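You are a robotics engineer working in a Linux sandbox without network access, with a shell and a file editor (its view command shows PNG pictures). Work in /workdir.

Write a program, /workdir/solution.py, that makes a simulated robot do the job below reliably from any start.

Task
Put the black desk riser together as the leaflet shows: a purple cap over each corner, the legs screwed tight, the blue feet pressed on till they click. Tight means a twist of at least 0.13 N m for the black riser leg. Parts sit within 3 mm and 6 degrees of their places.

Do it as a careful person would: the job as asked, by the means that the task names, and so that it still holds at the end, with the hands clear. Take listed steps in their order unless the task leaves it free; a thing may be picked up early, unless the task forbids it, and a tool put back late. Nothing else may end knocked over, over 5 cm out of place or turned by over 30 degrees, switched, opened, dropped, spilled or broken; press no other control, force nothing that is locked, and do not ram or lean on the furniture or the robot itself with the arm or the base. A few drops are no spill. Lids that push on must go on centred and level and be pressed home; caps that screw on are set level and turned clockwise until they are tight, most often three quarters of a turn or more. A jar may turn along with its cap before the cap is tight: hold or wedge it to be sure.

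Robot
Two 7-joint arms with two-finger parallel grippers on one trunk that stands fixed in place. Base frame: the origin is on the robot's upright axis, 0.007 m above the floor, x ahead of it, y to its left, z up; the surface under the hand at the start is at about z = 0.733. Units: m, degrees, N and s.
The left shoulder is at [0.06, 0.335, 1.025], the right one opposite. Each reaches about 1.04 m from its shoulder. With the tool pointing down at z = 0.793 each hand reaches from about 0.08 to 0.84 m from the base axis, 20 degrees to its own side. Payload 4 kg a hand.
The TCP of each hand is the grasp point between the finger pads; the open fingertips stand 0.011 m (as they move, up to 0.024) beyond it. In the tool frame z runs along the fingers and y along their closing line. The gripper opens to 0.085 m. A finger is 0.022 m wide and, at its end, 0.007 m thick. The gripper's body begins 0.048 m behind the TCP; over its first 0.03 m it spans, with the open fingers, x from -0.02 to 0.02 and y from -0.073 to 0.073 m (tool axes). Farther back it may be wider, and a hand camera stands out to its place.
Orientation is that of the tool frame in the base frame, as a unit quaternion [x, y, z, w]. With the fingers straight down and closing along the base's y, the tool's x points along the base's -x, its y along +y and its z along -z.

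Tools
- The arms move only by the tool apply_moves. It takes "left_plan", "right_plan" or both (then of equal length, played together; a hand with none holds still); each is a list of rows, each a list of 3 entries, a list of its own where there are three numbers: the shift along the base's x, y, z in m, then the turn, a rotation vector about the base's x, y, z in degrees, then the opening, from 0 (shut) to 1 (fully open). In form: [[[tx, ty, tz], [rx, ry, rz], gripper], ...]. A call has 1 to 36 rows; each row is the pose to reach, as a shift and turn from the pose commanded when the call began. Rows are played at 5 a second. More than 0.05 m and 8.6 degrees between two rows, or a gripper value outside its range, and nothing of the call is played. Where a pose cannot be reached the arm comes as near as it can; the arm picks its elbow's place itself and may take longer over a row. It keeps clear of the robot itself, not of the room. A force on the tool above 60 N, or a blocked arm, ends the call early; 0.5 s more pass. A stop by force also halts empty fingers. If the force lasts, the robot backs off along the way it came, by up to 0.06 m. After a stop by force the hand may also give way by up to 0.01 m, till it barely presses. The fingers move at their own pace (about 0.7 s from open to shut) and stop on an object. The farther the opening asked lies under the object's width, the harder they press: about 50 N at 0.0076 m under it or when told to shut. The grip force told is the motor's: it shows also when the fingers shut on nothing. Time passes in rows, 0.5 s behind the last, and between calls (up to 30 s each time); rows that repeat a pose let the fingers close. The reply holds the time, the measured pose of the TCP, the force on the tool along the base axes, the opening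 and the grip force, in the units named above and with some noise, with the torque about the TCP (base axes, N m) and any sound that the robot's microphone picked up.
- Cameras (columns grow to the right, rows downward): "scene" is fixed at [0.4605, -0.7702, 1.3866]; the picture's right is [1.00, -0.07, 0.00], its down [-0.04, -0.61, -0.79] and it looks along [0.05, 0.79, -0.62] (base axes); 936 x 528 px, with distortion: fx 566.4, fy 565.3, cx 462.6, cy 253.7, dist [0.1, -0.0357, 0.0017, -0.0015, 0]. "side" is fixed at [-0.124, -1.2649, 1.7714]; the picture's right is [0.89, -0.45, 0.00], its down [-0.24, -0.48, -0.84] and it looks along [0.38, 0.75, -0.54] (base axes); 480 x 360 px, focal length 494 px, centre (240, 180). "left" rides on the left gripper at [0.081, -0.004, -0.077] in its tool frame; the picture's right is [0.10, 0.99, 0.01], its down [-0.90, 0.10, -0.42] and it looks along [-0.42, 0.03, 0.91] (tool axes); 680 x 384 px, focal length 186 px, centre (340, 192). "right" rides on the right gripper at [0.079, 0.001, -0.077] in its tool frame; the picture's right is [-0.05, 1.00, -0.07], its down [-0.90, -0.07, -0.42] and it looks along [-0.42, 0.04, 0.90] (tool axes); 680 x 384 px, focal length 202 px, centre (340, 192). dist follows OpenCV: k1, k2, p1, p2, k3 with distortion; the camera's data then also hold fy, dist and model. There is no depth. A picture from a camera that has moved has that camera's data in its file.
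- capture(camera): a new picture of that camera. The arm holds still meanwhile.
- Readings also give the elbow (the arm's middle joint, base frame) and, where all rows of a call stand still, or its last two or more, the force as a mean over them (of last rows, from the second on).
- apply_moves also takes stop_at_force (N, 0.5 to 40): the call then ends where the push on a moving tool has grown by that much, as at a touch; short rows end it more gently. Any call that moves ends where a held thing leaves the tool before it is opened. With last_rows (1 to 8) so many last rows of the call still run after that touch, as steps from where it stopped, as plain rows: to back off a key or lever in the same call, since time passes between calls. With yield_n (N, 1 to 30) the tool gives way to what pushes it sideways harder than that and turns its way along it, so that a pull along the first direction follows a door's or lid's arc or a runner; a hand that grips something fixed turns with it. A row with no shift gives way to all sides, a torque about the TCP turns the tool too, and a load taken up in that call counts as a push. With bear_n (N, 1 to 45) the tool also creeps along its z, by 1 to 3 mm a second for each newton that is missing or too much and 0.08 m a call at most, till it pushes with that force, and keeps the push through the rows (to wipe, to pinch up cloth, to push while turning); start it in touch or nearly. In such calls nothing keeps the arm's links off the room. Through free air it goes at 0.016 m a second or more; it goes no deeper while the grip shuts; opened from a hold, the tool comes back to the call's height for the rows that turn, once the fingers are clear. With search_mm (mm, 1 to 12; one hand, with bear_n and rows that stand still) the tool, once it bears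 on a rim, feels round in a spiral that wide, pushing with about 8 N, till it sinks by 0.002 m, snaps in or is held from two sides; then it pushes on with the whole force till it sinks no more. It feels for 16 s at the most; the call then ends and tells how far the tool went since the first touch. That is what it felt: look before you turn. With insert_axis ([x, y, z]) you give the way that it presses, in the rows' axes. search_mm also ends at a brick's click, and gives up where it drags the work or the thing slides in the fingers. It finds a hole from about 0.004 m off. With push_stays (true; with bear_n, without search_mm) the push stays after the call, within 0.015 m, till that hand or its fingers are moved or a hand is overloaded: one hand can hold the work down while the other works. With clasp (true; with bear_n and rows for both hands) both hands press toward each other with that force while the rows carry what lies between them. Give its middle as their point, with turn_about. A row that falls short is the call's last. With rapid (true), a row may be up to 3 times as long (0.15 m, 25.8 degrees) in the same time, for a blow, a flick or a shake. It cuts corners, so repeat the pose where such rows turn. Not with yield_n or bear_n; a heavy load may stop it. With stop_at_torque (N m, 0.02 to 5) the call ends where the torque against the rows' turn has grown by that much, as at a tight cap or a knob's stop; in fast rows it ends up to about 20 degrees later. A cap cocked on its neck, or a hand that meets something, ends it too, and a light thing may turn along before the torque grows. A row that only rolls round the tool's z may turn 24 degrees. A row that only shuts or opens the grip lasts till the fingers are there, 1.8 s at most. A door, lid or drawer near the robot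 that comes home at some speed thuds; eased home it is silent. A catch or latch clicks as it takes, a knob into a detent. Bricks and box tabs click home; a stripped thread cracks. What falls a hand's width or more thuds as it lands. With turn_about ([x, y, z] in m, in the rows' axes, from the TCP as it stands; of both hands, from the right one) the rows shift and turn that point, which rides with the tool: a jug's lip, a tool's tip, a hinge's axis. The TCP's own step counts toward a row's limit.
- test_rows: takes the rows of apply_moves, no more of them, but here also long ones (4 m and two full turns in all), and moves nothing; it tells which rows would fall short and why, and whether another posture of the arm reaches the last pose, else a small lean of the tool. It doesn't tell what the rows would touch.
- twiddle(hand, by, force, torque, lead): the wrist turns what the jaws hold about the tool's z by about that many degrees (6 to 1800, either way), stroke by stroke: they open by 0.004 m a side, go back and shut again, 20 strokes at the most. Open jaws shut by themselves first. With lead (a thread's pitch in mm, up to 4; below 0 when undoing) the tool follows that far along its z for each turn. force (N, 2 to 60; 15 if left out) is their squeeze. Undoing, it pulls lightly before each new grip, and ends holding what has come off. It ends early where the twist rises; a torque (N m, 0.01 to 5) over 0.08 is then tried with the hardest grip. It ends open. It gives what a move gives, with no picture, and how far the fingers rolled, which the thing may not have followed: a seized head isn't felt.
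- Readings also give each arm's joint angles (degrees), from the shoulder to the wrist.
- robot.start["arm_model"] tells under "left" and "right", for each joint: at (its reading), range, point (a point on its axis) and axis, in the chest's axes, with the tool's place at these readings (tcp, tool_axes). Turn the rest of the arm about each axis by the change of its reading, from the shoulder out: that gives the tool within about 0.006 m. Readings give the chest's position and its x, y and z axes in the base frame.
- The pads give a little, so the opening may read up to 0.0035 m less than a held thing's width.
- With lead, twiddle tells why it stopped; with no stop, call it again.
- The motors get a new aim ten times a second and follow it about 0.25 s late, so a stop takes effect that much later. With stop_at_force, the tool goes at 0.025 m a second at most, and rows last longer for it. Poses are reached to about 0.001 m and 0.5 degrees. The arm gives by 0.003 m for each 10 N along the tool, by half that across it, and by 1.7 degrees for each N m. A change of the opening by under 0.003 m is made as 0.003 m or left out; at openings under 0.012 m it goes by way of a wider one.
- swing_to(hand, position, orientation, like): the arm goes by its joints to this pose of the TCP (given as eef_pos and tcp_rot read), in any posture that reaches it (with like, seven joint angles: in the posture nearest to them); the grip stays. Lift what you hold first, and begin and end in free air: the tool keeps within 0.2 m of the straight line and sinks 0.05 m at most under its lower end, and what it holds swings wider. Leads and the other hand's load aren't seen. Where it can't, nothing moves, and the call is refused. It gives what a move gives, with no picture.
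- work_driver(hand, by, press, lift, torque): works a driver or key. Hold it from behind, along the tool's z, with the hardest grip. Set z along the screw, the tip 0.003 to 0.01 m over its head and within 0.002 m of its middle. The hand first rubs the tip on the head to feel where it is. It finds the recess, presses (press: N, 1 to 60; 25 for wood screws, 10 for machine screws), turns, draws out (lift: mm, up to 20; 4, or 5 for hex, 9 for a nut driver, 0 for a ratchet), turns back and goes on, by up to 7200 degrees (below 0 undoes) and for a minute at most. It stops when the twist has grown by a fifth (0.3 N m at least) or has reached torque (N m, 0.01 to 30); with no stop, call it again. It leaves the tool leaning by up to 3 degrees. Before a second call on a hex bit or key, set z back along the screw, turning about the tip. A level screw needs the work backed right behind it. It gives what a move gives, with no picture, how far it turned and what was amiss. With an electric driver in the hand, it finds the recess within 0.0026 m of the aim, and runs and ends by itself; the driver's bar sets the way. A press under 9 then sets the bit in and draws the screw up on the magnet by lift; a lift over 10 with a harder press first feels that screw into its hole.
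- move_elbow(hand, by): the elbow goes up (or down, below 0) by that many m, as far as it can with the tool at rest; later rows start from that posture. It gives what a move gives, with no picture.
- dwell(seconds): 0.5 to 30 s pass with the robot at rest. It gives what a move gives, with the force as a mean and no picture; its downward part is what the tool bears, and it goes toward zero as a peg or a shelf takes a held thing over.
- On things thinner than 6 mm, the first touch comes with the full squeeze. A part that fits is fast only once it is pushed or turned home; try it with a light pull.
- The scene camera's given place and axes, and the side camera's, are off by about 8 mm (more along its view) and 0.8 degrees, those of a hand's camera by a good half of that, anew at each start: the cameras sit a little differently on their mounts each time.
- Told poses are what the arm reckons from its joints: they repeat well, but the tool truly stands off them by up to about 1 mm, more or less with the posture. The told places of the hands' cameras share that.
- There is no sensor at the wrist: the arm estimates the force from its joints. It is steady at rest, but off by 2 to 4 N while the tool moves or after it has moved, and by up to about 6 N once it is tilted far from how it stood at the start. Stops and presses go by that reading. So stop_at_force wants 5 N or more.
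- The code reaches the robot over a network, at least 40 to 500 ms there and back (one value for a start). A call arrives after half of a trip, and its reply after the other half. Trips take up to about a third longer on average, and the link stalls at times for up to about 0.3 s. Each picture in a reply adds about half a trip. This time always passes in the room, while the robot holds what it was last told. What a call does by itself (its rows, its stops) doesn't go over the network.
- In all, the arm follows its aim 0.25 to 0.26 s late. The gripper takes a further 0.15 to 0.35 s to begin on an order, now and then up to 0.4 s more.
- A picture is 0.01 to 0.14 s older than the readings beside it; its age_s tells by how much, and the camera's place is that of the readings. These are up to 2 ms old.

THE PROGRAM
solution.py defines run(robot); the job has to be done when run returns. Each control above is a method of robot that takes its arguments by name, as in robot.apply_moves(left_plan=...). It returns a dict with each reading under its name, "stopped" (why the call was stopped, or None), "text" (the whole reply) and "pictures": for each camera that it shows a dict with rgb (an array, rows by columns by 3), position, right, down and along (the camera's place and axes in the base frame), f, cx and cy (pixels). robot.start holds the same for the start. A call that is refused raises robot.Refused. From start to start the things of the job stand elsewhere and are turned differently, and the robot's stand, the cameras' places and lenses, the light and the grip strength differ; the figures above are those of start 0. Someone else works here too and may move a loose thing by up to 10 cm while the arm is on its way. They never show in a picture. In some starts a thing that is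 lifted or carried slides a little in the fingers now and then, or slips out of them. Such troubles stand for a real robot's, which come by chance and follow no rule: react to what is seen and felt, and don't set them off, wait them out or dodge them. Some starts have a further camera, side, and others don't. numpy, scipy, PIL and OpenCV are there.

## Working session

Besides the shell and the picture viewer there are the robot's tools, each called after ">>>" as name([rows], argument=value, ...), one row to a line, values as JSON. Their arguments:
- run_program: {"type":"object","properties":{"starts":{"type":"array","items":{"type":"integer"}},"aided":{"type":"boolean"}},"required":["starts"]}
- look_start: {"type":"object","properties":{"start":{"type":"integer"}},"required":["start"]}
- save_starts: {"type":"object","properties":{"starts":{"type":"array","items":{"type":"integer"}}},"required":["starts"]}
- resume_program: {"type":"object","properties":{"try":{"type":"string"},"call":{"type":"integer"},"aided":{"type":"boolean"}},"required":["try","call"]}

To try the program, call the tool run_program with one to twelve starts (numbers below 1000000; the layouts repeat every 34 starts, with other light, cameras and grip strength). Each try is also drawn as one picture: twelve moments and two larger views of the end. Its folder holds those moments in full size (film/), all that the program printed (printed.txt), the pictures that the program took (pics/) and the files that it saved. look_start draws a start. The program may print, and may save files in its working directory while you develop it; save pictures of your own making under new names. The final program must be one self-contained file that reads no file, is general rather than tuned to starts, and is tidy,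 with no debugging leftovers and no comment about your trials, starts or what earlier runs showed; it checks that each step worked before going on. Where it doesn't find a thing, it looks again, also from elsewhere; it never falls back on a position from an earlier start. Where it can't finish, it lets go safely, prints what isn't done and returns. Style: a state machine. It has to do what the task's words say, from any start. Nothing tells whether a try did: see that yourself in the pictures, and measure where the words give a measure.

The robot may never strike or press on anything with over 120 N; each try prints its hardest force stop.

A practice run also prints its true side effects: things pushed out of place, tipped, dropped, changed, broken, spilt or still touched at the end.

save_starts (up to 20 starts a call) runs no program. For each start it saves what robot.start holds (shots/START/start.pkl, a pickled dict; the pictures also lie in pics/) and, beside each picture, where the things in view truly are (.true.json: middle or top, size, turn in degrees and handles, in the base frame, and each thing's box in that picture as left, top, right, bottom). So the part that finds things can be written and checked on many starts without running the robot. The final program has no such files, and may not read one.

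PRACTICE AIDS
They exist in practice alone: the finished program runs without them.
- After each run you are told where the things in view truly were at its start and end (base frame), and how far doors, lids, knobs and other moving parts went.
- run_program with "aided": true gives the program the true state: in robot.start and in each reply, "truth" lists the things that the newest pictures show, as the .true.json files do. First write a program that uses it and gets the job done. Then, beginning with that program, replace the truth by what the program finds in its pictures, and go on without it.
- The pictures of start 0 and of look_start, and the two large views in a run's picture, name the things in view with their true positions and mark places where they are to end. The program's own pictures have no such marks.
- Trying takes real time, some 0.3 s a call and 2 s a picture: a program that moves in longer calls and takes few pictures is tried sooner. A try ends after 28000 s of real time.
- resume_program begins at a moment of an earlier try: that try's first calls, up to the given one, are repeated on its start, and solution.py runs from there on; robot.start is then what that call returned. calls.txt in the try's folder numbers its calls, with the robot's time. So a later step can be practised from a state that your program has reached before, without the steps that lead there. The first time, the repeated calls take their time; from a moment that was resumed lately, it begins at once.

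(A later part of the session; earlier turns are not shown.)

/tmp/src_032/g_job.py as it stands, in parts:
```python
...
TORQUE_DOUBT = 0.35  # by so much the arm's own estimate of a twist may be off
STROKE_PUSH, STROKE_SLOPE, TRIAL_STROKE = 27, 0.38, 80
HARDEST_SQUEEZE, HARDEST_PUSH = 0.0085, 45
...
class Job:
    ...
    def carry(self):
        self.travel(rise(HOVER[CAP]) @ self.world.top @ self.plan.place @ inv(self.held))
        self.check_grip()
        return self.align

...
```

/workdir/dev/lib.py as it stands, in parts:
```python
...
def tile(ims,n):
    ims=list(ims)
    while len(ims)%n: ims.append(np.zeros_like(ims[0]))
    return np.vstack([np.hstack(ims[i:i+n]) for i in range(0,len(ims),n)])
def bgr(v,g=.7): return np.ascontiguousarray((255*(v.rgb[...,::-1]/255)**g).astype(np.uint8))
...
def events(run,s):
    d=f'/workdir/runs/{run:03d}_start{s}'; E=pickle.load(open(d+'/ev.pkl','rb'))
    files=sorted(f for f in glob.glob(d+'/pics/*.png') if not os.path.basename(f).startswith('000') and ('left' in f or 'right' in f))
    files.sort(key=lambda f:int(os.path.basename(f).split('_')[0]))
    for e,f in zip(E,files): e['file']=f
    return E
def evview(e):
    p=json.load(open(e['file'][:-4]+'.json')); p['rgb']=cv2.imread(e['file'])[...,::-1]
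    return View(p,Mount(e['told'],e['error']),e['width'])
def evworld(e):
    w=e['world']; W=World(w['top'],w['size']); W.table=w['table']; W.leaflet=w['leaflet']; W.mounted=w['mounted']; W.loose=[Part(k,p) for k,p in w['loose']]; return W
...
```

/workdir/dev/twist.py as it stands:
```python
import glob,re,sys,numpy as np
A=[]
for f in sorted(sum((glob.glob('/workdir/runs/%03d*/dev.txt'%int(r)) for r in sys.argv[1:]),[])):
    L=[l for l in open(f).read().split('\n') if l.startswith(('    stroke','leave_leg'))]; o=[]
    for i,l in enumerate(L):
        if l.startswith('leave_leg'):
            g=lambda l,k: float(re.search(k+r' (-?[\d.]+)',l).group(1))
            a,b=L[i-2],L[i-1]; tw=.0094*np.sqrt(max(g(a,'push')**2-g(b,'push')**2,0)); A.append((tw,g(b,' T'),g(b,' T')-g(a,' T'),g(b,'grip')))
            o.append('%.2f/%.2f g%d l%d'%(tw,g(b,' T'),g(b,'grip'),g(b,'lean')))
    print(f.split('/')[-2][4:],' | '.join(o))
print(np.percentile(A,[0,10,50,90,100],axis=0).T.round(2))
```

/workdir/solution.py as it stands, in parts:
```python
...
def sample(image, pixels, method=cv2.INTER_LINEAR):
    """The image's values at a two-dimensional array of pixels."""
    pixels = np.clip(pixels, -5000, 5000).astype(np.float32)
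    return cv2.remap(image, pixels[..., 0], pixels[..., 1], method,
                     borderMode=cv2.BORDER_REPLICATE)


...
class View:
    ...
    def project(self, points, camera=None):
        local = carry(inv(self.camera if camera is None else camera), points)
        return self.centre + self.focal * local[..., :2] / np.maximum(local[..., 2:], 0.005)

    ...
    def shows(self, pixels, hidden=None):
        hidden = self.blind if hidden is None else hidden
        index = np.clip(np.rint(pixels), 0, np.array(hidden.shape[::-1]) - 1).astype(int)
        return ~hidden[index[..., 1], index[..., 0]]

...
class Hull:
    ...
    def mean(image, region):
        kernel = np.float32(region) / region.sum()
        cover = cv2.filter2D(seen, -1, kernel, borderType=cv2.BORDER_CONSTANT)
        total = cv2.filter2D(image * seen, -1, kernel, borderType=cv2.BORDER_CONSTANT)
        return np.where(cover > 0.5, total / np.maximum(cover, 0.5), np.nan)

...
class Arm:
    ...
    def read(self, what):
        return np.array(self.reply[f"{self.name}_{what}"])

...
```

>>> run_program(starts=[4083,4085,4090,4091,4094,4095,4097,4098,4106,4107,4109,4111], aided=false)

```text
start 4083: the program ran to its end; ended at 1288 s after 772 calls; force stops 0; side effects: none; picture: runs/033_start4083/film.png
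truly, at the start (base frame, m): black riser top middle [0.52, -0.062, 0.759], turned -102.0 degrees; purple corner cap middle [0.406, 0.361, 0.766], turned 28.0 degrees; purple corner cap middle [0.722, 0.351, 0.766], turned 55.0 degrees; purple corner cap middle [0.398, 0.24, 0.766], turned 180.0 degrees; purple corner cap middle [0.618, 0.233, 0.77], turned -54.0 degrees; black riser leg middle [0.505, -0.298, 0.814], turned -91.0 degrees; blue foot middle [0.791, 0.208, 0.759], turned 146.0 degrees; black riser leg middle [0.524, -0.381, 0.814], turned 95.0 degrees; blue foot middle [0.391, 0.106, 0.759], turned -8.0 degrees; black riser leg middle [0.424, -0.323, 0.814], turned -125.0 degrees; blue foot middle [0.551, -0.359, 0.768], turned -41.0 degrees; black riser leg middle [0.446, -0.386, 0.814], turned 0.0 degrees; blue foot middle [0.555, -0.459, 0.768], turned 109.0 degrees; leg board middle [0.455, -0.356, 0.757], turned -90.0 degrees; corner cap board middle [0.547, 0.294, 0.762], turned -98.0 degrees; riser leaflet middle [0.772, -0.125, 0.88], turned -99.0 degrees
truly, at the end (base frame, m): black riser top middle [0.519, -0.061, 0.759], turned -103.0 degrees; purple corner cap middle [0.474, 0.08, 0.762], turned 77.0 degrees; purple corner cap middle [0.565, -0.203, 0.762], turned -103.0 degrees; purple corner cap middle [0.414, -0.168, 0.762], turned 167.0 degrees; purple corner cap middle [0.624, 0.045, 0.762], turned -13.0 degrees; black riser leg middle [0.421, -0.164, 0.82], turned 61.0 degrees; blue foot middle [0.421, -0.164, 0.871], turned 148.0 degrees; black riser leg middle [0.618, 0.042, 0.82], turned -142.0 degrees; blue foot middle [0.618, 0.042, 0.871], turned 53.0 degrees; black riser leg middle [0.562, -0.197, 0.82], turned -102.0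 degrees; blue foot middle [0.562, -0.197, 0.871], turned 36.0 degrees; black riser leg middle [0.477, 0.075, 0.82], turned 140.0 degrees; blue foot middle [0.477, 0.075, 0.871], turned -175.0 degrees; leg board middle [0.455, -0.356, 0.757], turned -90.0 degrees
A cap is not where it was.
The riser is assembled.

start 4085: the program ran to its end; ended at 1265 s after 760 calls; force stops 0; side effects: none; picture: runs/033_start4085/film.png
truly, at the start (base frame, m): black riser top middle [0.565, -0.172, 0.749], turned -113.0 degrees; purple corner cap middle [0.512, 0.142, 0.755], turned 51.0 degrees; purple corner cap middle [0.421, -0.013, 0.751], turned -52.0 degrees; purple corner cap middle [0.767, 0.053, 0.755], turned 174.0 degrees; purple corner cap middle [0.778, 0.259, 0.751], turned -163.0 degrees; black riser leg middle [0.586, -0.433, 0.803], turned 97.0 degrees; blue foot middle [0.626, 0.219, 0.758], turned 91.0 degrees; black riser leg middle [0.505, -0.552, 0.803], turned -42.0 degrees; blue foot middle [0.813, 0.113, 0.749], turned 152.0 degrees; black riser leg middle [0.499, -0.387, 0.803], turned -146.0 degrees; blue foot middle [0.613, -0.555, 0.749], turned 127.0 degrees; black riser leg middle [0.428, -0.509, 0.803], turned 50.0 degrees; blue foot middle [0.379, -0.282, 0.749], turned -119.0 degrees; leg board middle [0.479, -0.46, 0.746], turned -120.0 degrees; corner cap board middle [0.637, 0.151, 0.751], turned -96.0 degrees
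truly, at the end (base frame, m): black riser top middle [0.568, -0.175, 0.749], turned -115.0 degrees; purple corner cap middle [0.552, -0.029, 0.752], turned 66.0 degrees; purple corner cap middle [0.69, -0.093, 0.752], turned -24.0 degrees; purple corner cap middle [0.583, -0.321, 0.752], turned -116.0 degrees; purple corner cap middle [0.446, -0.256, 0.752], turned 154.0 degrees; black riser leg middle [0.453, -0.254, 0.809], turned 119.0 degrees; blue foot middle [0.453, -0.254, 0.859], turned 142.0 degrees; black riser leg middle [0.555, -0.035, 0.809], turned -34.0 degrees; blue foot middle [0.684, -0.096, 0.859], turned 126.0 degrees; black riser leg middle [0.582, -0.314, 0.809], turned 162.0 degrees; blue foot middle [0.555, -0.035, 0.859], turned -168.0 degrees; black riser leg middle [0.684, -0.096, 0.809], turned 42.0 degrees; blue foot middle [0.582, -0.314, 0.859], turned -129.0 degrees; leg board middle [0.479, -0.46, 0.746], turned -120.0 degrees
A foot is not where it was.
The riser is assembled.

start 4090: the program ran to its end; ended at 1262 s after 737 calls; force stops 0; side effects: none; picture: runs/033_start4090/film.png
truly, at the start (base frame, m): black riser top middle [0.554, 0.056, 0.752], turned -77.0 degrees; purple corner cap middle [0.371, 0.482, 0.76], turned 167.0 degrees; purple corner cap middle [0.347, 0.151, 0.755], turned 97.0 degrees; purple corner cap middle [0.478, 0.491, 0.76], turned -2.0 degrees; purple corner cap middle [0.577, 0.31, 0.764], turned 49.0 degrees; black riser leg middle [0.625, -0.165, 0.811], turned 179.0 degrees; blue foot middle [0.672, 0.184, 0.753], turned -17.0 degrees; black riser leg middle [0.657, -0.281, 0.811], turned 130.0 degrees; blue foot middle [0.555, 0.524, 0.753], turned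 85.0 degrees; black riser leg middle [0.538, -0.191, 0.811], turned 30.0 degrees; blue foot middle [0.627, -0.208, 0.763], turned -35.0 degrees; black riser leg middle [0.586, -0.303, 0.811], turned 112.0 degrees; blue foot middle [0.679, -0.21, 0.763], turned 93.0 degrees; corner cap board middle [0.496, 0.371, 0.755], turned -90.0 degrees; leg board middle [0.581, -0.249, 0.75], turned -73.0 degrees; riser leaflet middle [0.827, 0.119, 0.873], turned -81.0 degrees
truly, at the end (base frame, m): black riser top middle [0.558, 0.055, 0.752], turned -77.0 degrees; purple corner cap middle [0.609, 0.204, 0.756], turned 12.0 degrees; purple corner cap middle [0.449, 0.17, 0.756], turned 103.0 degrees; purple corner cap middle [0.507, -0.096, 0.756], turned -167.0 degrees; purple corner cap middle [0.668, -0.061, 0.756], turned -78.0 degrees; black riser leg middle [0.511, -0.09, 0.818], turned -110.0 degrees; blue foot middle [0.455, 0.165, 0.872], turned -48.0 degrees; black riser leg middle [0.605, 0.199, 0.818], turned -101.0 degrees; blue foot middle [0.605, 0.199, 0.872], turned 142.0 degrees; black riser leg middle [0.662, -0.056, 0.818], turned -142.0 degrees; blue foot middle [0.662, -0.056, 0.872], turned 67.0 degrees; black riser leg middle [0.455, 0.165, 0.818], turned -100.0 degrees; blue foot middle [0.511, -0.09, 0.872], turned 106.0 degrees; corner cap board middle [0.496, 0.371, 0.755], turned -90.0 degrees
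The riser is assembled.

start 4091: the program ran to its end; ended at 1328 s after 769 calls; force stops 0; side effects: none; picture: runs/033_start4091/film.png
truly, at the start (base frame, m): black riser top middle [0.587, -0.089, 0.747], turned -97.0 degrees; purple corner cap middle [0.537, 0.34, 0.754], turned 158.0 degrees; purple corner cap middle [0.512, 0.198, 0.759], turned 9.0 degrees; purple corner cap middle [0.804, 0.166, 0.75], turned -9.0 degrees; purple corner cap middle [0.411, -0.105, 0.75], turned -179.0 degrees; black riser leg middle [0.61, -0.345, 0.806], turned 3.0 degrees; blue foot middle [0.432, 0.145, 0.748], turned -56.0 degrees; black riser leg middle [0.617, -0.467, 0.806], turned 134.0 degrees; blue foot middle [0.738, -0.16, 0.748], turned -120.0 degrees; black riser leg middle [0.524, -0.332, 0.806], turned -23.0 degrees; blue foot middle [0.66, -0.481, 0.757], turned 12.0 degrees; black riser leg middle [0.512, -0.435, 0.806], turned 58.0 degrees; blue foot middle [0.652, -0.432, 0.757], turned 134.0 degrees; corner cap board middle [0.614, 0.199, 0.749], turned -97.0 degrees; leg board middle [0.543, -0.387, 0.745], turned -98.0 degrees
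truly, at the end (base frame, m): black riser top middle [0.594, -0.09, 0.747], turned -97.0 degrees; purple corner cap middle [0.53, 0.054, 0.751], turned 83.0 degrees; purple corner cap middle [0.692, 0.033, 0.751], turned -8.0 degrees; purple corner cap middle [0.659, -0.234, 0.751], turned -97.0 degrees; purple corner cap middle [0.496, -0.214, 0.751], turned 172.0 degrees; black riser leg middle [0.502, -0.209, 0.812], turned -118.0 degrees; blue foot middle [0.535, 0.048, 0.866], turned -160.0 degrees; black riser leg middle [0.687, 0.029, 0.812], turned 20.0 degrees; blue foot middle [0.502, -0.209, 0.866], turned -128.0 degrees; black riser leg middle [0.654, -0.229, 0.812], turned 134.0 degrees; blue foot middle [0.687, 0.029, 0.866], turned -65.0 degrees; black riser leg middle [0.535, 0.048, 0.812], turned 0.0 degrees; blue foot middle [0.654, -0.229, 0.866], turned 156.0 degrees
carry: the right arm was stopped in row 12 (right hand): the held thing left the tool; the commanded pose is now the measured one
The foot slipped out of the fingers.
The riser is assembled.

start 4094: the program ran to its end; ended at 1139 s after 699 calls; force stops 0; side effects: none; picture: runs/033_start4094/film.png
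truly, at the start (base frame, m): black riser top middle [0.567, -0.069, 0.756], turned -91.0 degrees; purple corner cap middle [0.437, 0.219, 0.767], turned -175.0 degrees; purple corner cap middle [0.374, 0.031, 0.758], turned 84.0 degrees; purple corner cap middle [0.473, 0.397, 0.758], turned 157.0 degrees; purple corner cap middle [0.715, 0.249, 0.758], turned -113.0 degrees; black riser leg middle [0.612, -0.301, 0.808], turned 77.0 degrees; blue foot middle [0.616, 0.313, 0.765], turned 33.0 degrees; black riser leg middle [0.624, -0.385, 0.808], turned -154.0 degrees; blue foot middle [0.563, 0.171, 0.765], turned 156.0 degrees; black riser leg middle [0.525, -0.311, 0.808], turned -16.0 degrees; blue foot middle [0.371, -0.428, 0.756], turned 105.0 degrees; black riser leg middle [0.537, -0.384, 0.808], turned -118.0 degrees; blue foot middle [0.71, -0.261, 0.756], turned -115.0 degrees; corner cap board middle [0.515, 0.219, 0.76], turned -95.0 degrees; leg board middle [0.533, -0.347, 0.754], turned -84.0 degrees
truly, at the end (base frame, m): black riser top middle [0.57, -0.065, 0.756], turned -92.0 degrees; purple corner cap middle [0.647, 0.053, 0.759], turned -1.0 degrees; purple corner cap middle [0.492, -0.184, 0.759], turned 178.0 degrees; purple corner cap middle [0.5, 0.057, 0.759], turned 88.0 degrees; purple corner cap middle [0.639, -0.189, 0.759], turned -91.0 degrees; black riser leg middle [0.497, -0.179, 0.814], turned 34.0 degrees; blue foot middle [0.505, 0.053, 0.862], turned -59.0 degrees; black riser leg middle [0.642, 0.049, 0.814], turned -143.0 degrees; blue foot middle [0.642, 0.049, 0.862], turned 155.0 degrees; black riser leg middle [0.634, -0.184, 0.814], turned -63.0 degrees; blue foot middle [0.634, -0.184, 0.862], turned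 -168.0 degrees; black riser leg middle [0.505, 0.053, 0.814], turned -17.0 degrees; blue foot middle [0.497, -0.179, 0.862], turned -176.0 degrees
The riser is assembled.

start 4095: the program ran to its end; ended at 1478 s after 757 calls; force stops 0; side effects: none; picture: runs/033_start4095/film.png
truly, at the start (base frame, m): black riser top middle [0.547, -0.164, 0.743], turned -85.0 degrees; purple corner cap middle [0.527, 0.27, 0.745], turned 37.0 degrees; purple corner cap middle [0.525, 0.092, 0.758], turned 4.0 degrees; purple corner cap middle [0.652, 0.045, 0.755], turned 35.0 degrees; purple corner cap middle [0.418, 0.082, 0.745], turned -46.0 degrees; black riser leg middle [0.525, -0.415, 0.796], turned 57.0 degrees; blue foot middle [0.442, 0.176, 0.743], turned 166.0 degrees; black riser leg middle [0.508, -0.523, 0.796], turned -175.0 degrees; blue foot middle [0.793, 0.055, 0.743], turned 133.0 degrees; black riser leg middle [0.474, -0.41, 0.796], turned 29.0 degrees; blue foot middle [0.358, -0.216, 0.743], turned 124.0 degrees; black riser leg middle [0.462, -0.491, 0.796], turned -26.0 degrees; blue foot middle [0.663, -0.442, 0.743], turned 168.0 degrees; leg board middle [0.465, -0.45, 0.74], turned -104.0 degrees; corner cap board middle [0.6, 0.132, 0.747], turned -96.0 degrees; riser leaflet middle [0.805, -0.203, 0.864], turned -100.0 degrees
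truly, at the end (base frame, m): black riser top middle [0.55, -0.162, 0.743], turned -85.0 degrees; purple corner cap middle [0.614, -0.034, 0.746], turned 4.0 degrees; purple corner cap middle [0.635, -0.278, 0.746], turned -84.0 degrees; purple corner cap middle [0.486, -0.291, 0.746], turned -175.0 degrees; purple corner cap middle [0.466, -0.046, 0.746], turned 94.0 degrees; black riser leg middle [0.471, -0.05, 0.802], turned -134.0 degrees; blue foot middle [0.61, -0.038, 0.851], turned -100.0 degrees; black riser leg middle [0.49, -0.286, 0.802], turned 8.0 degrees; blue foot middle [0.49, -0.286, 0.851], turned 77.0 degrees; black riser leg middle [0.629, -0.274, 0.802], turned 107.0 degrees; blue foot middle [0.629, -0.274, 0.851], turned -142.0 degrees; black riser leg middle [0.61, -0.038, 0.802], turned 127.0 degrees; blue foot middle [0.471, -0.05, 0.851], turned 23.0 degrees; leg board middle [0.465, -0.45, 0.74], turned -104.0 degrees
The riser is assembled.

start 4097: the program ran to its end; ended at 1137 s after 697 calls; force stops 0; side effects: none; picture: runs/033_start4097/film.png
truly, at the start (base frame, m): black riser top middle [0.545, -0.1, 0.748], turned -85.0 degrees; purple corner cap middle [0.683, 0.241, 0.76], turned 94.0 degrees; purple corner cap middle [0.537, 0.135, 0.76], turned 71.0 degrees; purple corner cap middle [0.524, 0.294, 0.755], turned -106.0 degrees; purple corner cap middle [0.711, 0.097, 0.755], turned 36.0 degrees; black riser leg middle [0.662, -0.4, 0.804], turned -88.0 degrees; blue foot middle [0.749, 0.269, 0.749], turned 13.0 degrees; black riser leg middle [0.665, -0.484, 0.804], turned -83.0 degrees; blue foot middle [0.426, 0.267, 0.758], turned 5.0 degrees; black riser leg middle [0.576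, -0.374, 0.804], turned 3.0 degrees; blue foot middle [0.398, -0.118, 0.749], turned 146.0 degrees; black riser leg middle [0.572, -0.457, 0.804], turned -31.0 degrees; blue foot middle [0.515, -0.39, 0.758], turned -31.0 degrees; corner cap board middle [0.57, 0.179, 0.752], turned -91.0 degrees; leg board middle [0.594, -0.427, 0.746], turned -95.0 degrees
truly, at the end (base frame, m): black riser top middle [0.543, -0.104, 0.748], turned -86.0 degrees; purple corner cap middle [0.475, -0.238, 0.752], turned -176.0 degrees; purple corner cap middle [0.61, 0.029, 0.752], turned 4.0 degrees; purple corner cap middle [0.456, 0.017, 0.752], turned 94.0 degrees; purple corner cap middle [0.63, -0.226, 0.752], turned -85.0 degrees; black riser leg middle [0.48, -0.233, 0.81], turned -80.0 degrees; blue foot middle [0.48, -0.233, 0.861], turned -59.0 degrees; black riser leg middle [0.606, 0.024, 0.81], turned -31.0 degrees; blue foot middle [0.606, 0.024, 0.861], turned 100.0 degrees; black riser leg middle [0.625, -0.222, 0.81], turned 4.0 degrees; blue foot middle [0.461, 0.013, 0.861], turned 60.0 degrees; black riser leg middle [0.461, 0.013, 0.81], turned 51.0 degrees; blue foot middle [0.625, -0.222, 0.861], turned 63.0 degrees
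The riser is assembled.

start 4098: the program ran to its end; ended at 1491 s after 725 calls; force stops 0; side effects: none; picture: runs/033_start4098/film.png
truly, at the start (base frame, m): black riser top middle [0.597, 0.02, 0.742], turned -91.0 degrees; purple corner cap middle [0.524, 0.42, 0.749], turned -154.0 degrees; purple corner cap middle [0.474, 0.277, 0.749], turned 26.0 degrees; purple corner cap middle [0.765, 0.362, 0.753], turned -52.0 degrees; purple corner cap middle [0.64, 0.259, 0.754], turned -135.0 degrees; black riser leg middle [0.671, -0.258, 0.8], turned -156.0 degrees; blue foot middle [0.772, 0.172, 0.743], turned 46.0 degrees; black riser leg middle [0.657, -0.354, 0.8], turned -77.0 degrees; blue foot middle [0.616, 0.445, 0.743], turned -114.0 degrees; black riser leg middle [0.555, -0.222, 0.8], turned -52.0 degrees; blue foot middle [0.58, -0.414, 0.743], turned 46.0 degrees; black riser leg middle [0.569, -0.351, 0.8], turned 91.0 degrees; blue foot middle [0.397, -0.278, 0.743], turned -50.0 degrees; leg board middle [0.584, -0.275, 0.74], turned -96.0 degrees; corner cap board middle [0.629, 0.314, 0.744], turned -95.0 degrees; riser leaflet middle [0.901, 0.017, 0.863], turned -99.0 degrees
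truly, at the end (base frame, m): black riser top middle [0.595, 0.018, 0.742], turned -92.0 degrees; purple corner cap middle [0.678, 0.147, 0.746], turned -2.0 degrees; purple corner cap middle [0.518, 0.152, 0.746], turned 87.0 degrees; purple corner cap middle [0.671, -0.117, 0.746], turned -91.0 degrees; purple corner cap middle [0.511, -0.111, 0.746], turned 178.0 degrees; black riser leg middle [0.673, 0.143, 0.806], turned -133.0 degrees; blue foot middle [0.523, 0.147, 0.859], turned -16.0 degrees; black riser leg middle [0.523, 0.147, 0.806], turned -56.0 degrees; blue foot middle [0.673, 0.143, 0.859], turned -115.0 degrees; black riser leg middle [0.666, -0.111, 0.806], turned -90.0 degrees; blue foot middle [0.666, -0.111, 0.859], turned 134.0 degrees; black riser leg middle [0.516, -0.107, 0.806], turned 126.0 degrees; blue foot middle [0.516, -0.107, 0.859], turned -49.0 degrees
The riser is assembled.

start 4106: the program ran to its end; ended at 1411 s after 798 calls; force stops 0; side effects: none; picture: runs/033_start4106/film.png
truly, at the start (base frame, m): black riser top middle [0.696, 0.07, 0.748], turned -91.0 degrees; purple corner cap middle [0.799, 0.469, 0.755], turned 16.0 degrees; purple corner cap middle [0.574, 0.449, 0.76], turned 112.0 degrees; purple corner cap middle [0.524, 0.377, 0.755], turned 177.0 degrees; purple corner cap middle [0.532, 0.208, 0.751], turned -16.0 degrees; black riser leg middle [0.78, -0.207, 0.805], turned 112.0 degrees; blue foot middle [0.552, 0.52, 0.749], turned -50.0 degrees; black riser leg middle [0.799, -0.3, 0.805], turned -56.0 degrees; blue foot middle [0.785, 0.363, 0.757], turned 84.0 degrees; black riser leg middle [0.716, -0.183, 0.805], turned 127.0 degrees; blue foot middle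 [0.774, -0.275, 0.758], turned -14.0 degrees; black riser leg middle [0.677, -0.293, 0.805], turned -3.0 degrees; blue foot middle [0.548, -0.337, 0.749], turned 161.0 degrees; corner cap board middle [0.698, 0.368, 0.75], turned -88.0 degrees
truly, at the end (base frame, m): black riser top middle [0.694, 0.065, 0.748], turned -91.0 degrees; purple corner cap middle [0.77, -0.067, 0.752], turned -91.0 degrees; purple corner cap middle [0.611, -0.064, 0.752], turned 177.0 degrees; purple corner cap middle [0.618, 0.198, 0.752], turned 88.0 degrees; purple corner cap middle [0.777, 0.194, 0.752], turned -2.0 degrees; black riser leg middle [0.623, 0.193, 0.811], turned 128.0 degrees; blue foot middle [0.623, 0.193, 0.863], turned -139.0 degrees; black riser leg middle [0.771, 0.189, 0.811], turned -21.0 degrees; blue foot middle [0.771, 0.189, 0.863], turned 80.0 degrees; black riser leg middle [0.616, -0.059, 0.811], turned 131.0 degrees; blue foot middle [0.765, -0.062, 0.863], turned 3.0 degrees; black riser leg middle [0.765, -0.062, 0.811], turned -14.0 degrees; blue foot middle [0.616, -0.059, 0.863], turned 159.0 degrees
pick_up: the foot is not between the fingers
The foot slipped out of the fingers.
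The riser is assembled.

start 4107: the program ran to its end; ended at 1287 s after 778 calls; force stops 0; side effects: none; picture: runs/033_start4107/film.png
truly, at the start (base frame, m): black riser top middle [0.513, 0.148, 0.744], turned -81.0 degrees; purple corner cap middle [0.344, 0.451, 0.751], turned 22.0 degrees; purple corner cap middle [0.299, 0.337, 0.741], turned -150.0 degrees; purple corner cap middle [0.644, 0.509, 0.751], turned -2.0 degrees; purple corner cap middle [0.571, 0.418, 0.756], turned 12.0 degrees; black riser leg middle [0.627, -0.088, 0.803], turned -115.0 degrees; blue foot middle [0.628, 0.427, 0.754], turned 90.0 degrees; black riser leg middle [0.654, -0.19, 0.803], turned 170.0 degrees; blue foot middle [0.482, 0.542, 0.754], turned -25.0 degrees; black riser leg middle [0.533, -0.139, 0.803], turned 171.0 degrees; blue foot middle [0.68, -0.053, 0.754], turned -7.0 degrees; black riser leg middle [0.569, -0.245, 0.803], turned 96.0 degrees; blue foot middle [0.429, -0.298, 0.744], turned -106.0 degrees; leg board middle [0.577, -0.177, 0.741], turned -74.0 degrees; corner cap board middle [0.497, 0.456, 0.747], turned -97.0 degrees
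truly, at the end (base frame, m): black riser top middle [0.518, 0.148, 0.744], turned -81.0 degrees; purple corner cap middle [0.578, 0.295, 0.748], turned 9.0 degrees; purple corner cap middle [0.417, 0.27, 0.748], turned 99.0 degrees; purple corner cap middle [0.619, 0.027, 0.748], turned -81.0 degrees; purple corner cap middle [0.457, 0.002, 0.748], turned -171.0 degrees; black riser leg middle [0.574, 0.288, 0.809], turned -19.0 degrees; blue foot middle [0.574, 0.288, 0.863], turned 99.0 degrees; black riser leg middle [0.422, 0.266, 0.809], turned -20.0 degrees; blue foot middle [0.613, 0.031, 0.863], turned -106.0 degrees; black riser leg middle [0.461, 0.008, 0.809], turned -31.0 degrees; blue foot middle [0.461, 0.008, 0.863], turned 2.0 degrees; black riser leg middle [0.613, 0.031, 0.809], turned 164.0 degrees; blue foot middle [0.422, 0.266, 0.863], turned 67.0 degrees; corner cap board middle [0.497, 0.456, 0.747], turned -97.0 degrees
A foot is not where it was.
The riser is assembled.

start 4109: the program ran to its end; ended at 1430 s after 844 calls; force stops 0; side effects: none; picture: runs/033_start4109/film.png
truly, at the start (base frame, m): black riser top middle [0.683, -0.039, 0.757], turned -82.0 degrees; purple corner cap middle [0.513, 0.317, 0.759], turned 123.0 degrees; purple corner cap middle [0.758, 0.393, 0.762], turned 157.0 degrees; purple corner cap middle [0.718, 0.293, 0.768], turned -2.0 degrees; purple corner cap middle [0.504, 0.189, 0.759], turned 176.0 degrees; black riser leg middle [0.736, -0.291, 0.814], turned 110.0 degrees; blue foot middle [0.631, 0.145, 0.766], turned 92.0 degrees; black riser leg middle [0.752, -0.401, 0.814], turned -49.0 degrees; blue foot middle [0.864, -0.05, 0.757], turned -71.0 degrees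; black riser leg middle [0.639, -0.297, 0.814], turned -107.0 degrees; blue foot middle [0.697, -0.303, 0.767], turned -54.0 degrees; black riser leg middle [0.658, -0.368, 0.814], turned -95.0 degrees; blue foot middle [0.526, -0.255, 0.767], turned -17.0 degrees; corner cap board middle [0.668, 0.248, 0.759], turned -80.0 degrees; leg board middle [0.673, -0.341, 0.754], turned -82.0 degrees
truly, at the end (base frame, m): black riser top middle [0.694, -0.03, 0.757], turned -85.0 degrees; purple corner cap middle [0.603, 0.096, 0.76], turned 95.0 degrees; purple corner cap middle [0.786, -0.156, 0.76], turned -85.0 degrees; purple corner cap middle [0.625, -0.17, 0.76], turned -176.0 degrees; purple corner cap middle [0.763, 0.108, 0.76], turned 4.0 degrees; black riser leg middle [0.78, -0.151, 0.82], turned -152.0 degrees; blue foot middle [0.609, 0.091, 0.873], turned -51.0 degrees; black riser leg middle [0.759, 0.103, 0.82], turned 124.0 degrees; blue foot middle [0.759, 0.103, 0.873], turned -51.0 degrees; black riser leg middle [0.63, -0.164, 0.82], turned 35.0 degrees; blue foot middle [0.78, -0.151, 0.873], turned -87.0 degrees; black riser leg middle [0.609, 0.091, 0.82], turned 32.0 degrees; blue foot middle [0.63, -0.164, 0.873], turned -8.0 degrees
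The riser is assembled.

start 4111: the program ran to its end; ended at 1346 s after 724 calls; force stops 0; side effects: none; picture: runs/033_start4111/film.png
truly, at the start (base frame, m): black riser top middle [0.547, 0.128, 0.743], turned -78.0 degrees; purple corner cap middle [0.299, 0.499, 0.745], turned -103.0 degrees; purple corner cap middle [0.339, 0.415, 0.755], turned -134.0 degrees; purple corner cap middle [0.552, 0.448, 0.754], turned 145.0 degrees; purple corner cap middle [0.624, 0.374, 0.75], turned 1.0 degrees; black riser leg middle [0.681, -0.143, 0.798], turned 57.0 degrees; blue foot middle [0.606, 0.543, 0.745], turned 115.0 degrees; black riser leg middle [0.721, -0.224, 0.798], turned 36.0 degrees; blue foot middle [0.688, 0.214, 0.744], turned 150.0 degrees; black riser leg middle [0.593, -0.155, 0.798], turned 130.0 degrees; blue foot middle [0.743, -0.252, 0.753], turned -3.0 degrees; black riser leg middle [0.634, -0.278, 0.798], turned -137.0 degrees; blue foot middle [0.455, -0.092, 0.744], turned -82.0 degrees; corner cap board middle [0.47, 0.403, 0.746], turned -78.0 degrees; leg board middle [0.615, -0.22, 0.741], turned -69.0 degrees
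truly, at the end (base frame, m): black riser top middle [0.549, 0.131, 0.743], turned -78.0 degrees; purple corner cap middle [0.597, 0.27, 0.747], turned 11.0 degrees; purple corner cap middle [0.501, -0.007, 0.747], turned -168.0 degrees; purple corner cap middle [0.448, 0.238, 0.747], turned 101.0 degrees; purple corner cap middle [0.649, 0.024, 0.747], turned -78.0 degrees; black riser leg middle [0.454, 0.235, 0.804], turned -122.0 degrees; blue foot middle [0.593, 0.264, 0.854], turned -120.0 degrees; black riser leg middle [0.593, 0.264, 0.804], turned -129.0 degrees; blue foot middle [0.454, 0.235, 0.854], turned 72.0 degrees; black riser leg middle [0.504, -0.001, 0.804], turned -33.0 degrees; blue foot middle [0.504, -0.001, 0.854], turned -6.0 degrees; black riser leg middle [0.643, 0.028, 0.804], turned 4.0 degrees; blue foot middle [0.643, 0.028, 0.854], turned -160.0 degrees; corner cap board middle [0.47, 0.403, 0.746], turned -78.0 degrees
The riser is assembled.
```

```bash
cd /workdir; cp -r src /tmp/src_033; grep -hE 'leant|was blocked|Refused|out of reach|Traceback|TROUBLE|crack' runs/033_*/dev.txt | cut -c1-200 | sort | uniq -c | sort -rn | head; for d in runs/033_*; do echo -n "$(basename $d) snaps $(grep -c 'heard:.*snap' $d/dev.txt) thuds $(grep -c 'thud' $d/dev.txt) felt $(grep -c 'felt gap' $d/dev.txt) press $(grep -c '^press' $d/dev.txt) shove $(grep -c '^shove' $d/dev.txt) setdown $(grep -c '^set_down' $d/dev.txt); "; echo; done; python3 dev/twist.py 33 | tail -30 | cut -c1-200; grep -h '^      !' runs/033_*/dev.txt | sed -E 's/[-0-9.]+//g' | cut -c1-170 | sort | uniq -c | sort -rn | head -12; ls runs/033_start4109
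```

```text
      1    TROUBLE Trouble('the right arm was stopped in row 12 (right hand): the held thing left the tool; the commanded pose is now the measured one')
      1    TROUBLE Trouble('the foot is not between the fingers')
033_start4083 snaps 4 thuds 0 felt 1 press 0 shove 0 setdown 0; 
033_start4085 snaps 4 thuds 0 felt 2 press 0 shove 0 setdown 1; 
033_start4090 snaps 4 thuds 0 felt 1 press 0 shove 0 setdown 0; 
033_start4091 snaps 4 thuds 1 felt 1 press 0 shove 0 setdown 1; 
033_start4094 snaps 4 thuds 0 felt 2 press 0 shove 0 setdown 0; 
033_start4095 snaps 4 thuds 0 felt 1 press 0 shove 0 setdown 0; 
033_start4097 snaps 4 thuds 0 felt 1 press 0 shove 0 setdown 0; 
033_start4098 snaps 4 thuds 0 felt 3 press 0 shove 0 setdown 0; 
033_start4106 snaps 4 thuds 0 felt 0 press 0 shove 0 setdown 0; 
033_start4107 snaps 4 thuds 0 felt 1 press 0 shove 0 setdown 0; 
033_start4109 snaps 4 thuds 0 felt 1 press 1 shove 0 setdown 1; 
033_start4111 snaps 4 thuds 0 felt 3 press 0 shove 0 setdown 1; 
start4083 0.22/0.14 g29 l0 | 0.22/0.38 g28 l0 | 0.21/0.25 g30 l0 | 0.19/0.38 g29 l1
start4085 0.21/-0.05 g27 l1 | 0.22/0.19 g27 l0 | 0.19/0.27 g28 l1 | 0.23/0.13 g27 l0
start4090 0.21/0.38 g57 l0 | 0.23/0.18 g57 l0 | 0.22/0.54 g57 l1 | 0.21/0.21 g57 l0
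start4091 0.20/0.27 g19 l0 | 0.19/0.39 g17 l0 | 0.21/0.29 g28 l0 | 0.20/0.47 g17 l10
start4094 0.18/0.32 g18 l0 | 0.21/0.26 g19 l0 | 0.19/0.46 g19 l0 | 0.19/0.20 g19 l1
start4095 0.21/0.17 g18 l1 | 0.22/0.39 g16 l1 | 0.16/0.34 g16 l0 | 0.22/0.21 g18 l1
start4097 0.21/0.28 g40 l1 | 0.21/0.37 g40 l0 | 0.23/0.38 g39 l0 | 0.19/0.42 g40 l1
start4098 0.23/0.13 g29 l0 | 0.22/0.31 g35 l1 | 0.22/0.33 g30 l0 | 0.21/0.29 g25 l0
start4106 0.19/0.08 g20 l0 | 0.16/0.23 g22 l21 | 0.19/0.31 g21 l0 | 0.17/0.26 g23 l21
start4107 0.23/0.27 g34 l0 | 0.21/0.34 g34 l0 | 0.24/0.36 g34 l1 | 0.22/0.21 g34 l0
start4109 0.22/-0.07 g24 l0 | 0.23/0.45 g24 l0 | 0.20/0.16 g24 l21 | 0.21/0.63 g24 l20
start4111 0.19/0.50 g24 l0 | 0.20/0.32 g24 l0 | 0.22/0.25 g25 l0 | 0.21/0.20 g24 l0
[[ 0.16  0.19  0.21  0.23  0.24]
 [-0.07  0.14  0.29  0.45  0.63]
 [-0.08  0.06  0.24  0.41  0.54]
 [16.   18.   26.   40.   57.  ]]
     45       ! apply_moves ['heard: snap']
      7       ! apply_moves ['the left tool went since the first touch: [, , ]']
      4       ! apply_moves ['the left tool went since the first touch: [, , ]', 'stopped in row  (left hand): it sank and bears again, or is held from two sides; the commanded p
      2       ! apply_moves ['the right tool went since the first touch: [, , ]']
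      2       ! apply_moves ['the right tool went since the first touch: [, , ]', 'heard: snap', 'stopped in row  (right hand): it sank and bears again, or is held from two sides
      1       ! apply_moves ['the right tool went since the first touch: [, , ]', 'stopped in row  (right hand): it sank and bears again, or is held from two sides; the commanded
      1       ! apply_moves ['the left tool went since the first touch: [, , ]', 'heard: snap', 'stopped in row  (left hand): it sank and bears again, or is held from two sides; 
      1       ! apply_moves ['stopped in row  (left hand): the held thing left the tool; the commanded pose is now the measured one']
      1       ! apply_moves ['heard: thud', 'stopped in row  (right hand): the held thing left the tool; the commanded pose is now the measured one']
calls.txt
dev.txt
ev.pkl
film
film.png
pics
printed.txt
solution.py
trace.pkl
```

View /workdir/runs/033_start4109/film.png

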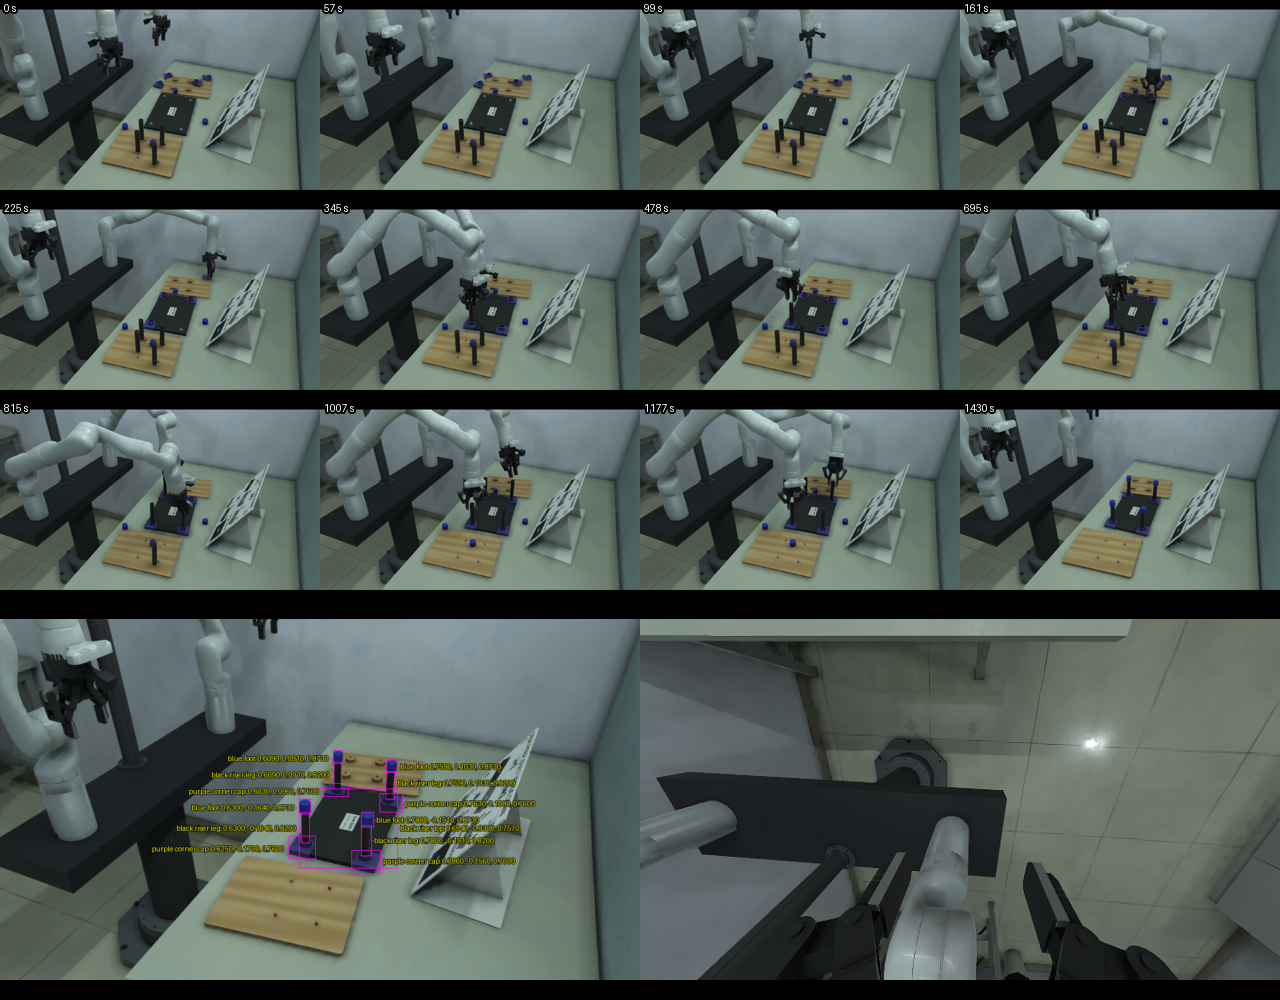

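```bash
cd /workdir; cat > /tmp/l.py <<'E'
exec(open('/workdir/dev/lib.py').read())
ims=[]
for s in (4083,4090,4095,4098,4107,4111):
    E=[e for e in events(33,s) if 'file' in e]; W=evworld(E[-1]); err={e['hand']:e['error'] for e in E}
    x,z=np.meshgrid(np.linspace(-.23,.23,460),np.linspace(.32,-.01,330)); G=carry(W.leaflet,np.stack([x,0*x,z],-1))
    best=None
    for e in E[2:20]:
        e['error']=err[e['hand']]; v=evview(e); p=v.project(G[::10,::10]); sc=v.shows(p).mean()**4*np.sqrt(cv2.contourArea(cv2.convexHull(np.float32(np.clip(p,0,700).reshape(-1,2)))))
        if best is None or sc>best[0]: best=(sc,v)
    v=best[1]; ims.append(sample(bgr(v,1),v.project(G),cv2.INTER_CUBIC))
cv2.imwrite('/tmp/a.png',tile(ims,3))
E
python3 /tmp/l.py; sed -i 's/TRIAL_STROKE/PROOF_STROKE/g' src/g_job.py; dev/build.sh final; python3 dev/tidy.py; tail -5 solution.py
```

```text
1950 solution.py
long []
unused ['_', '__init__']
undefined ['trouble']
[]
        print("Not done: " + "; ".join(undone) if undone else "The riser is assembled.")


def run(robot):
    Job(robot).run()
```

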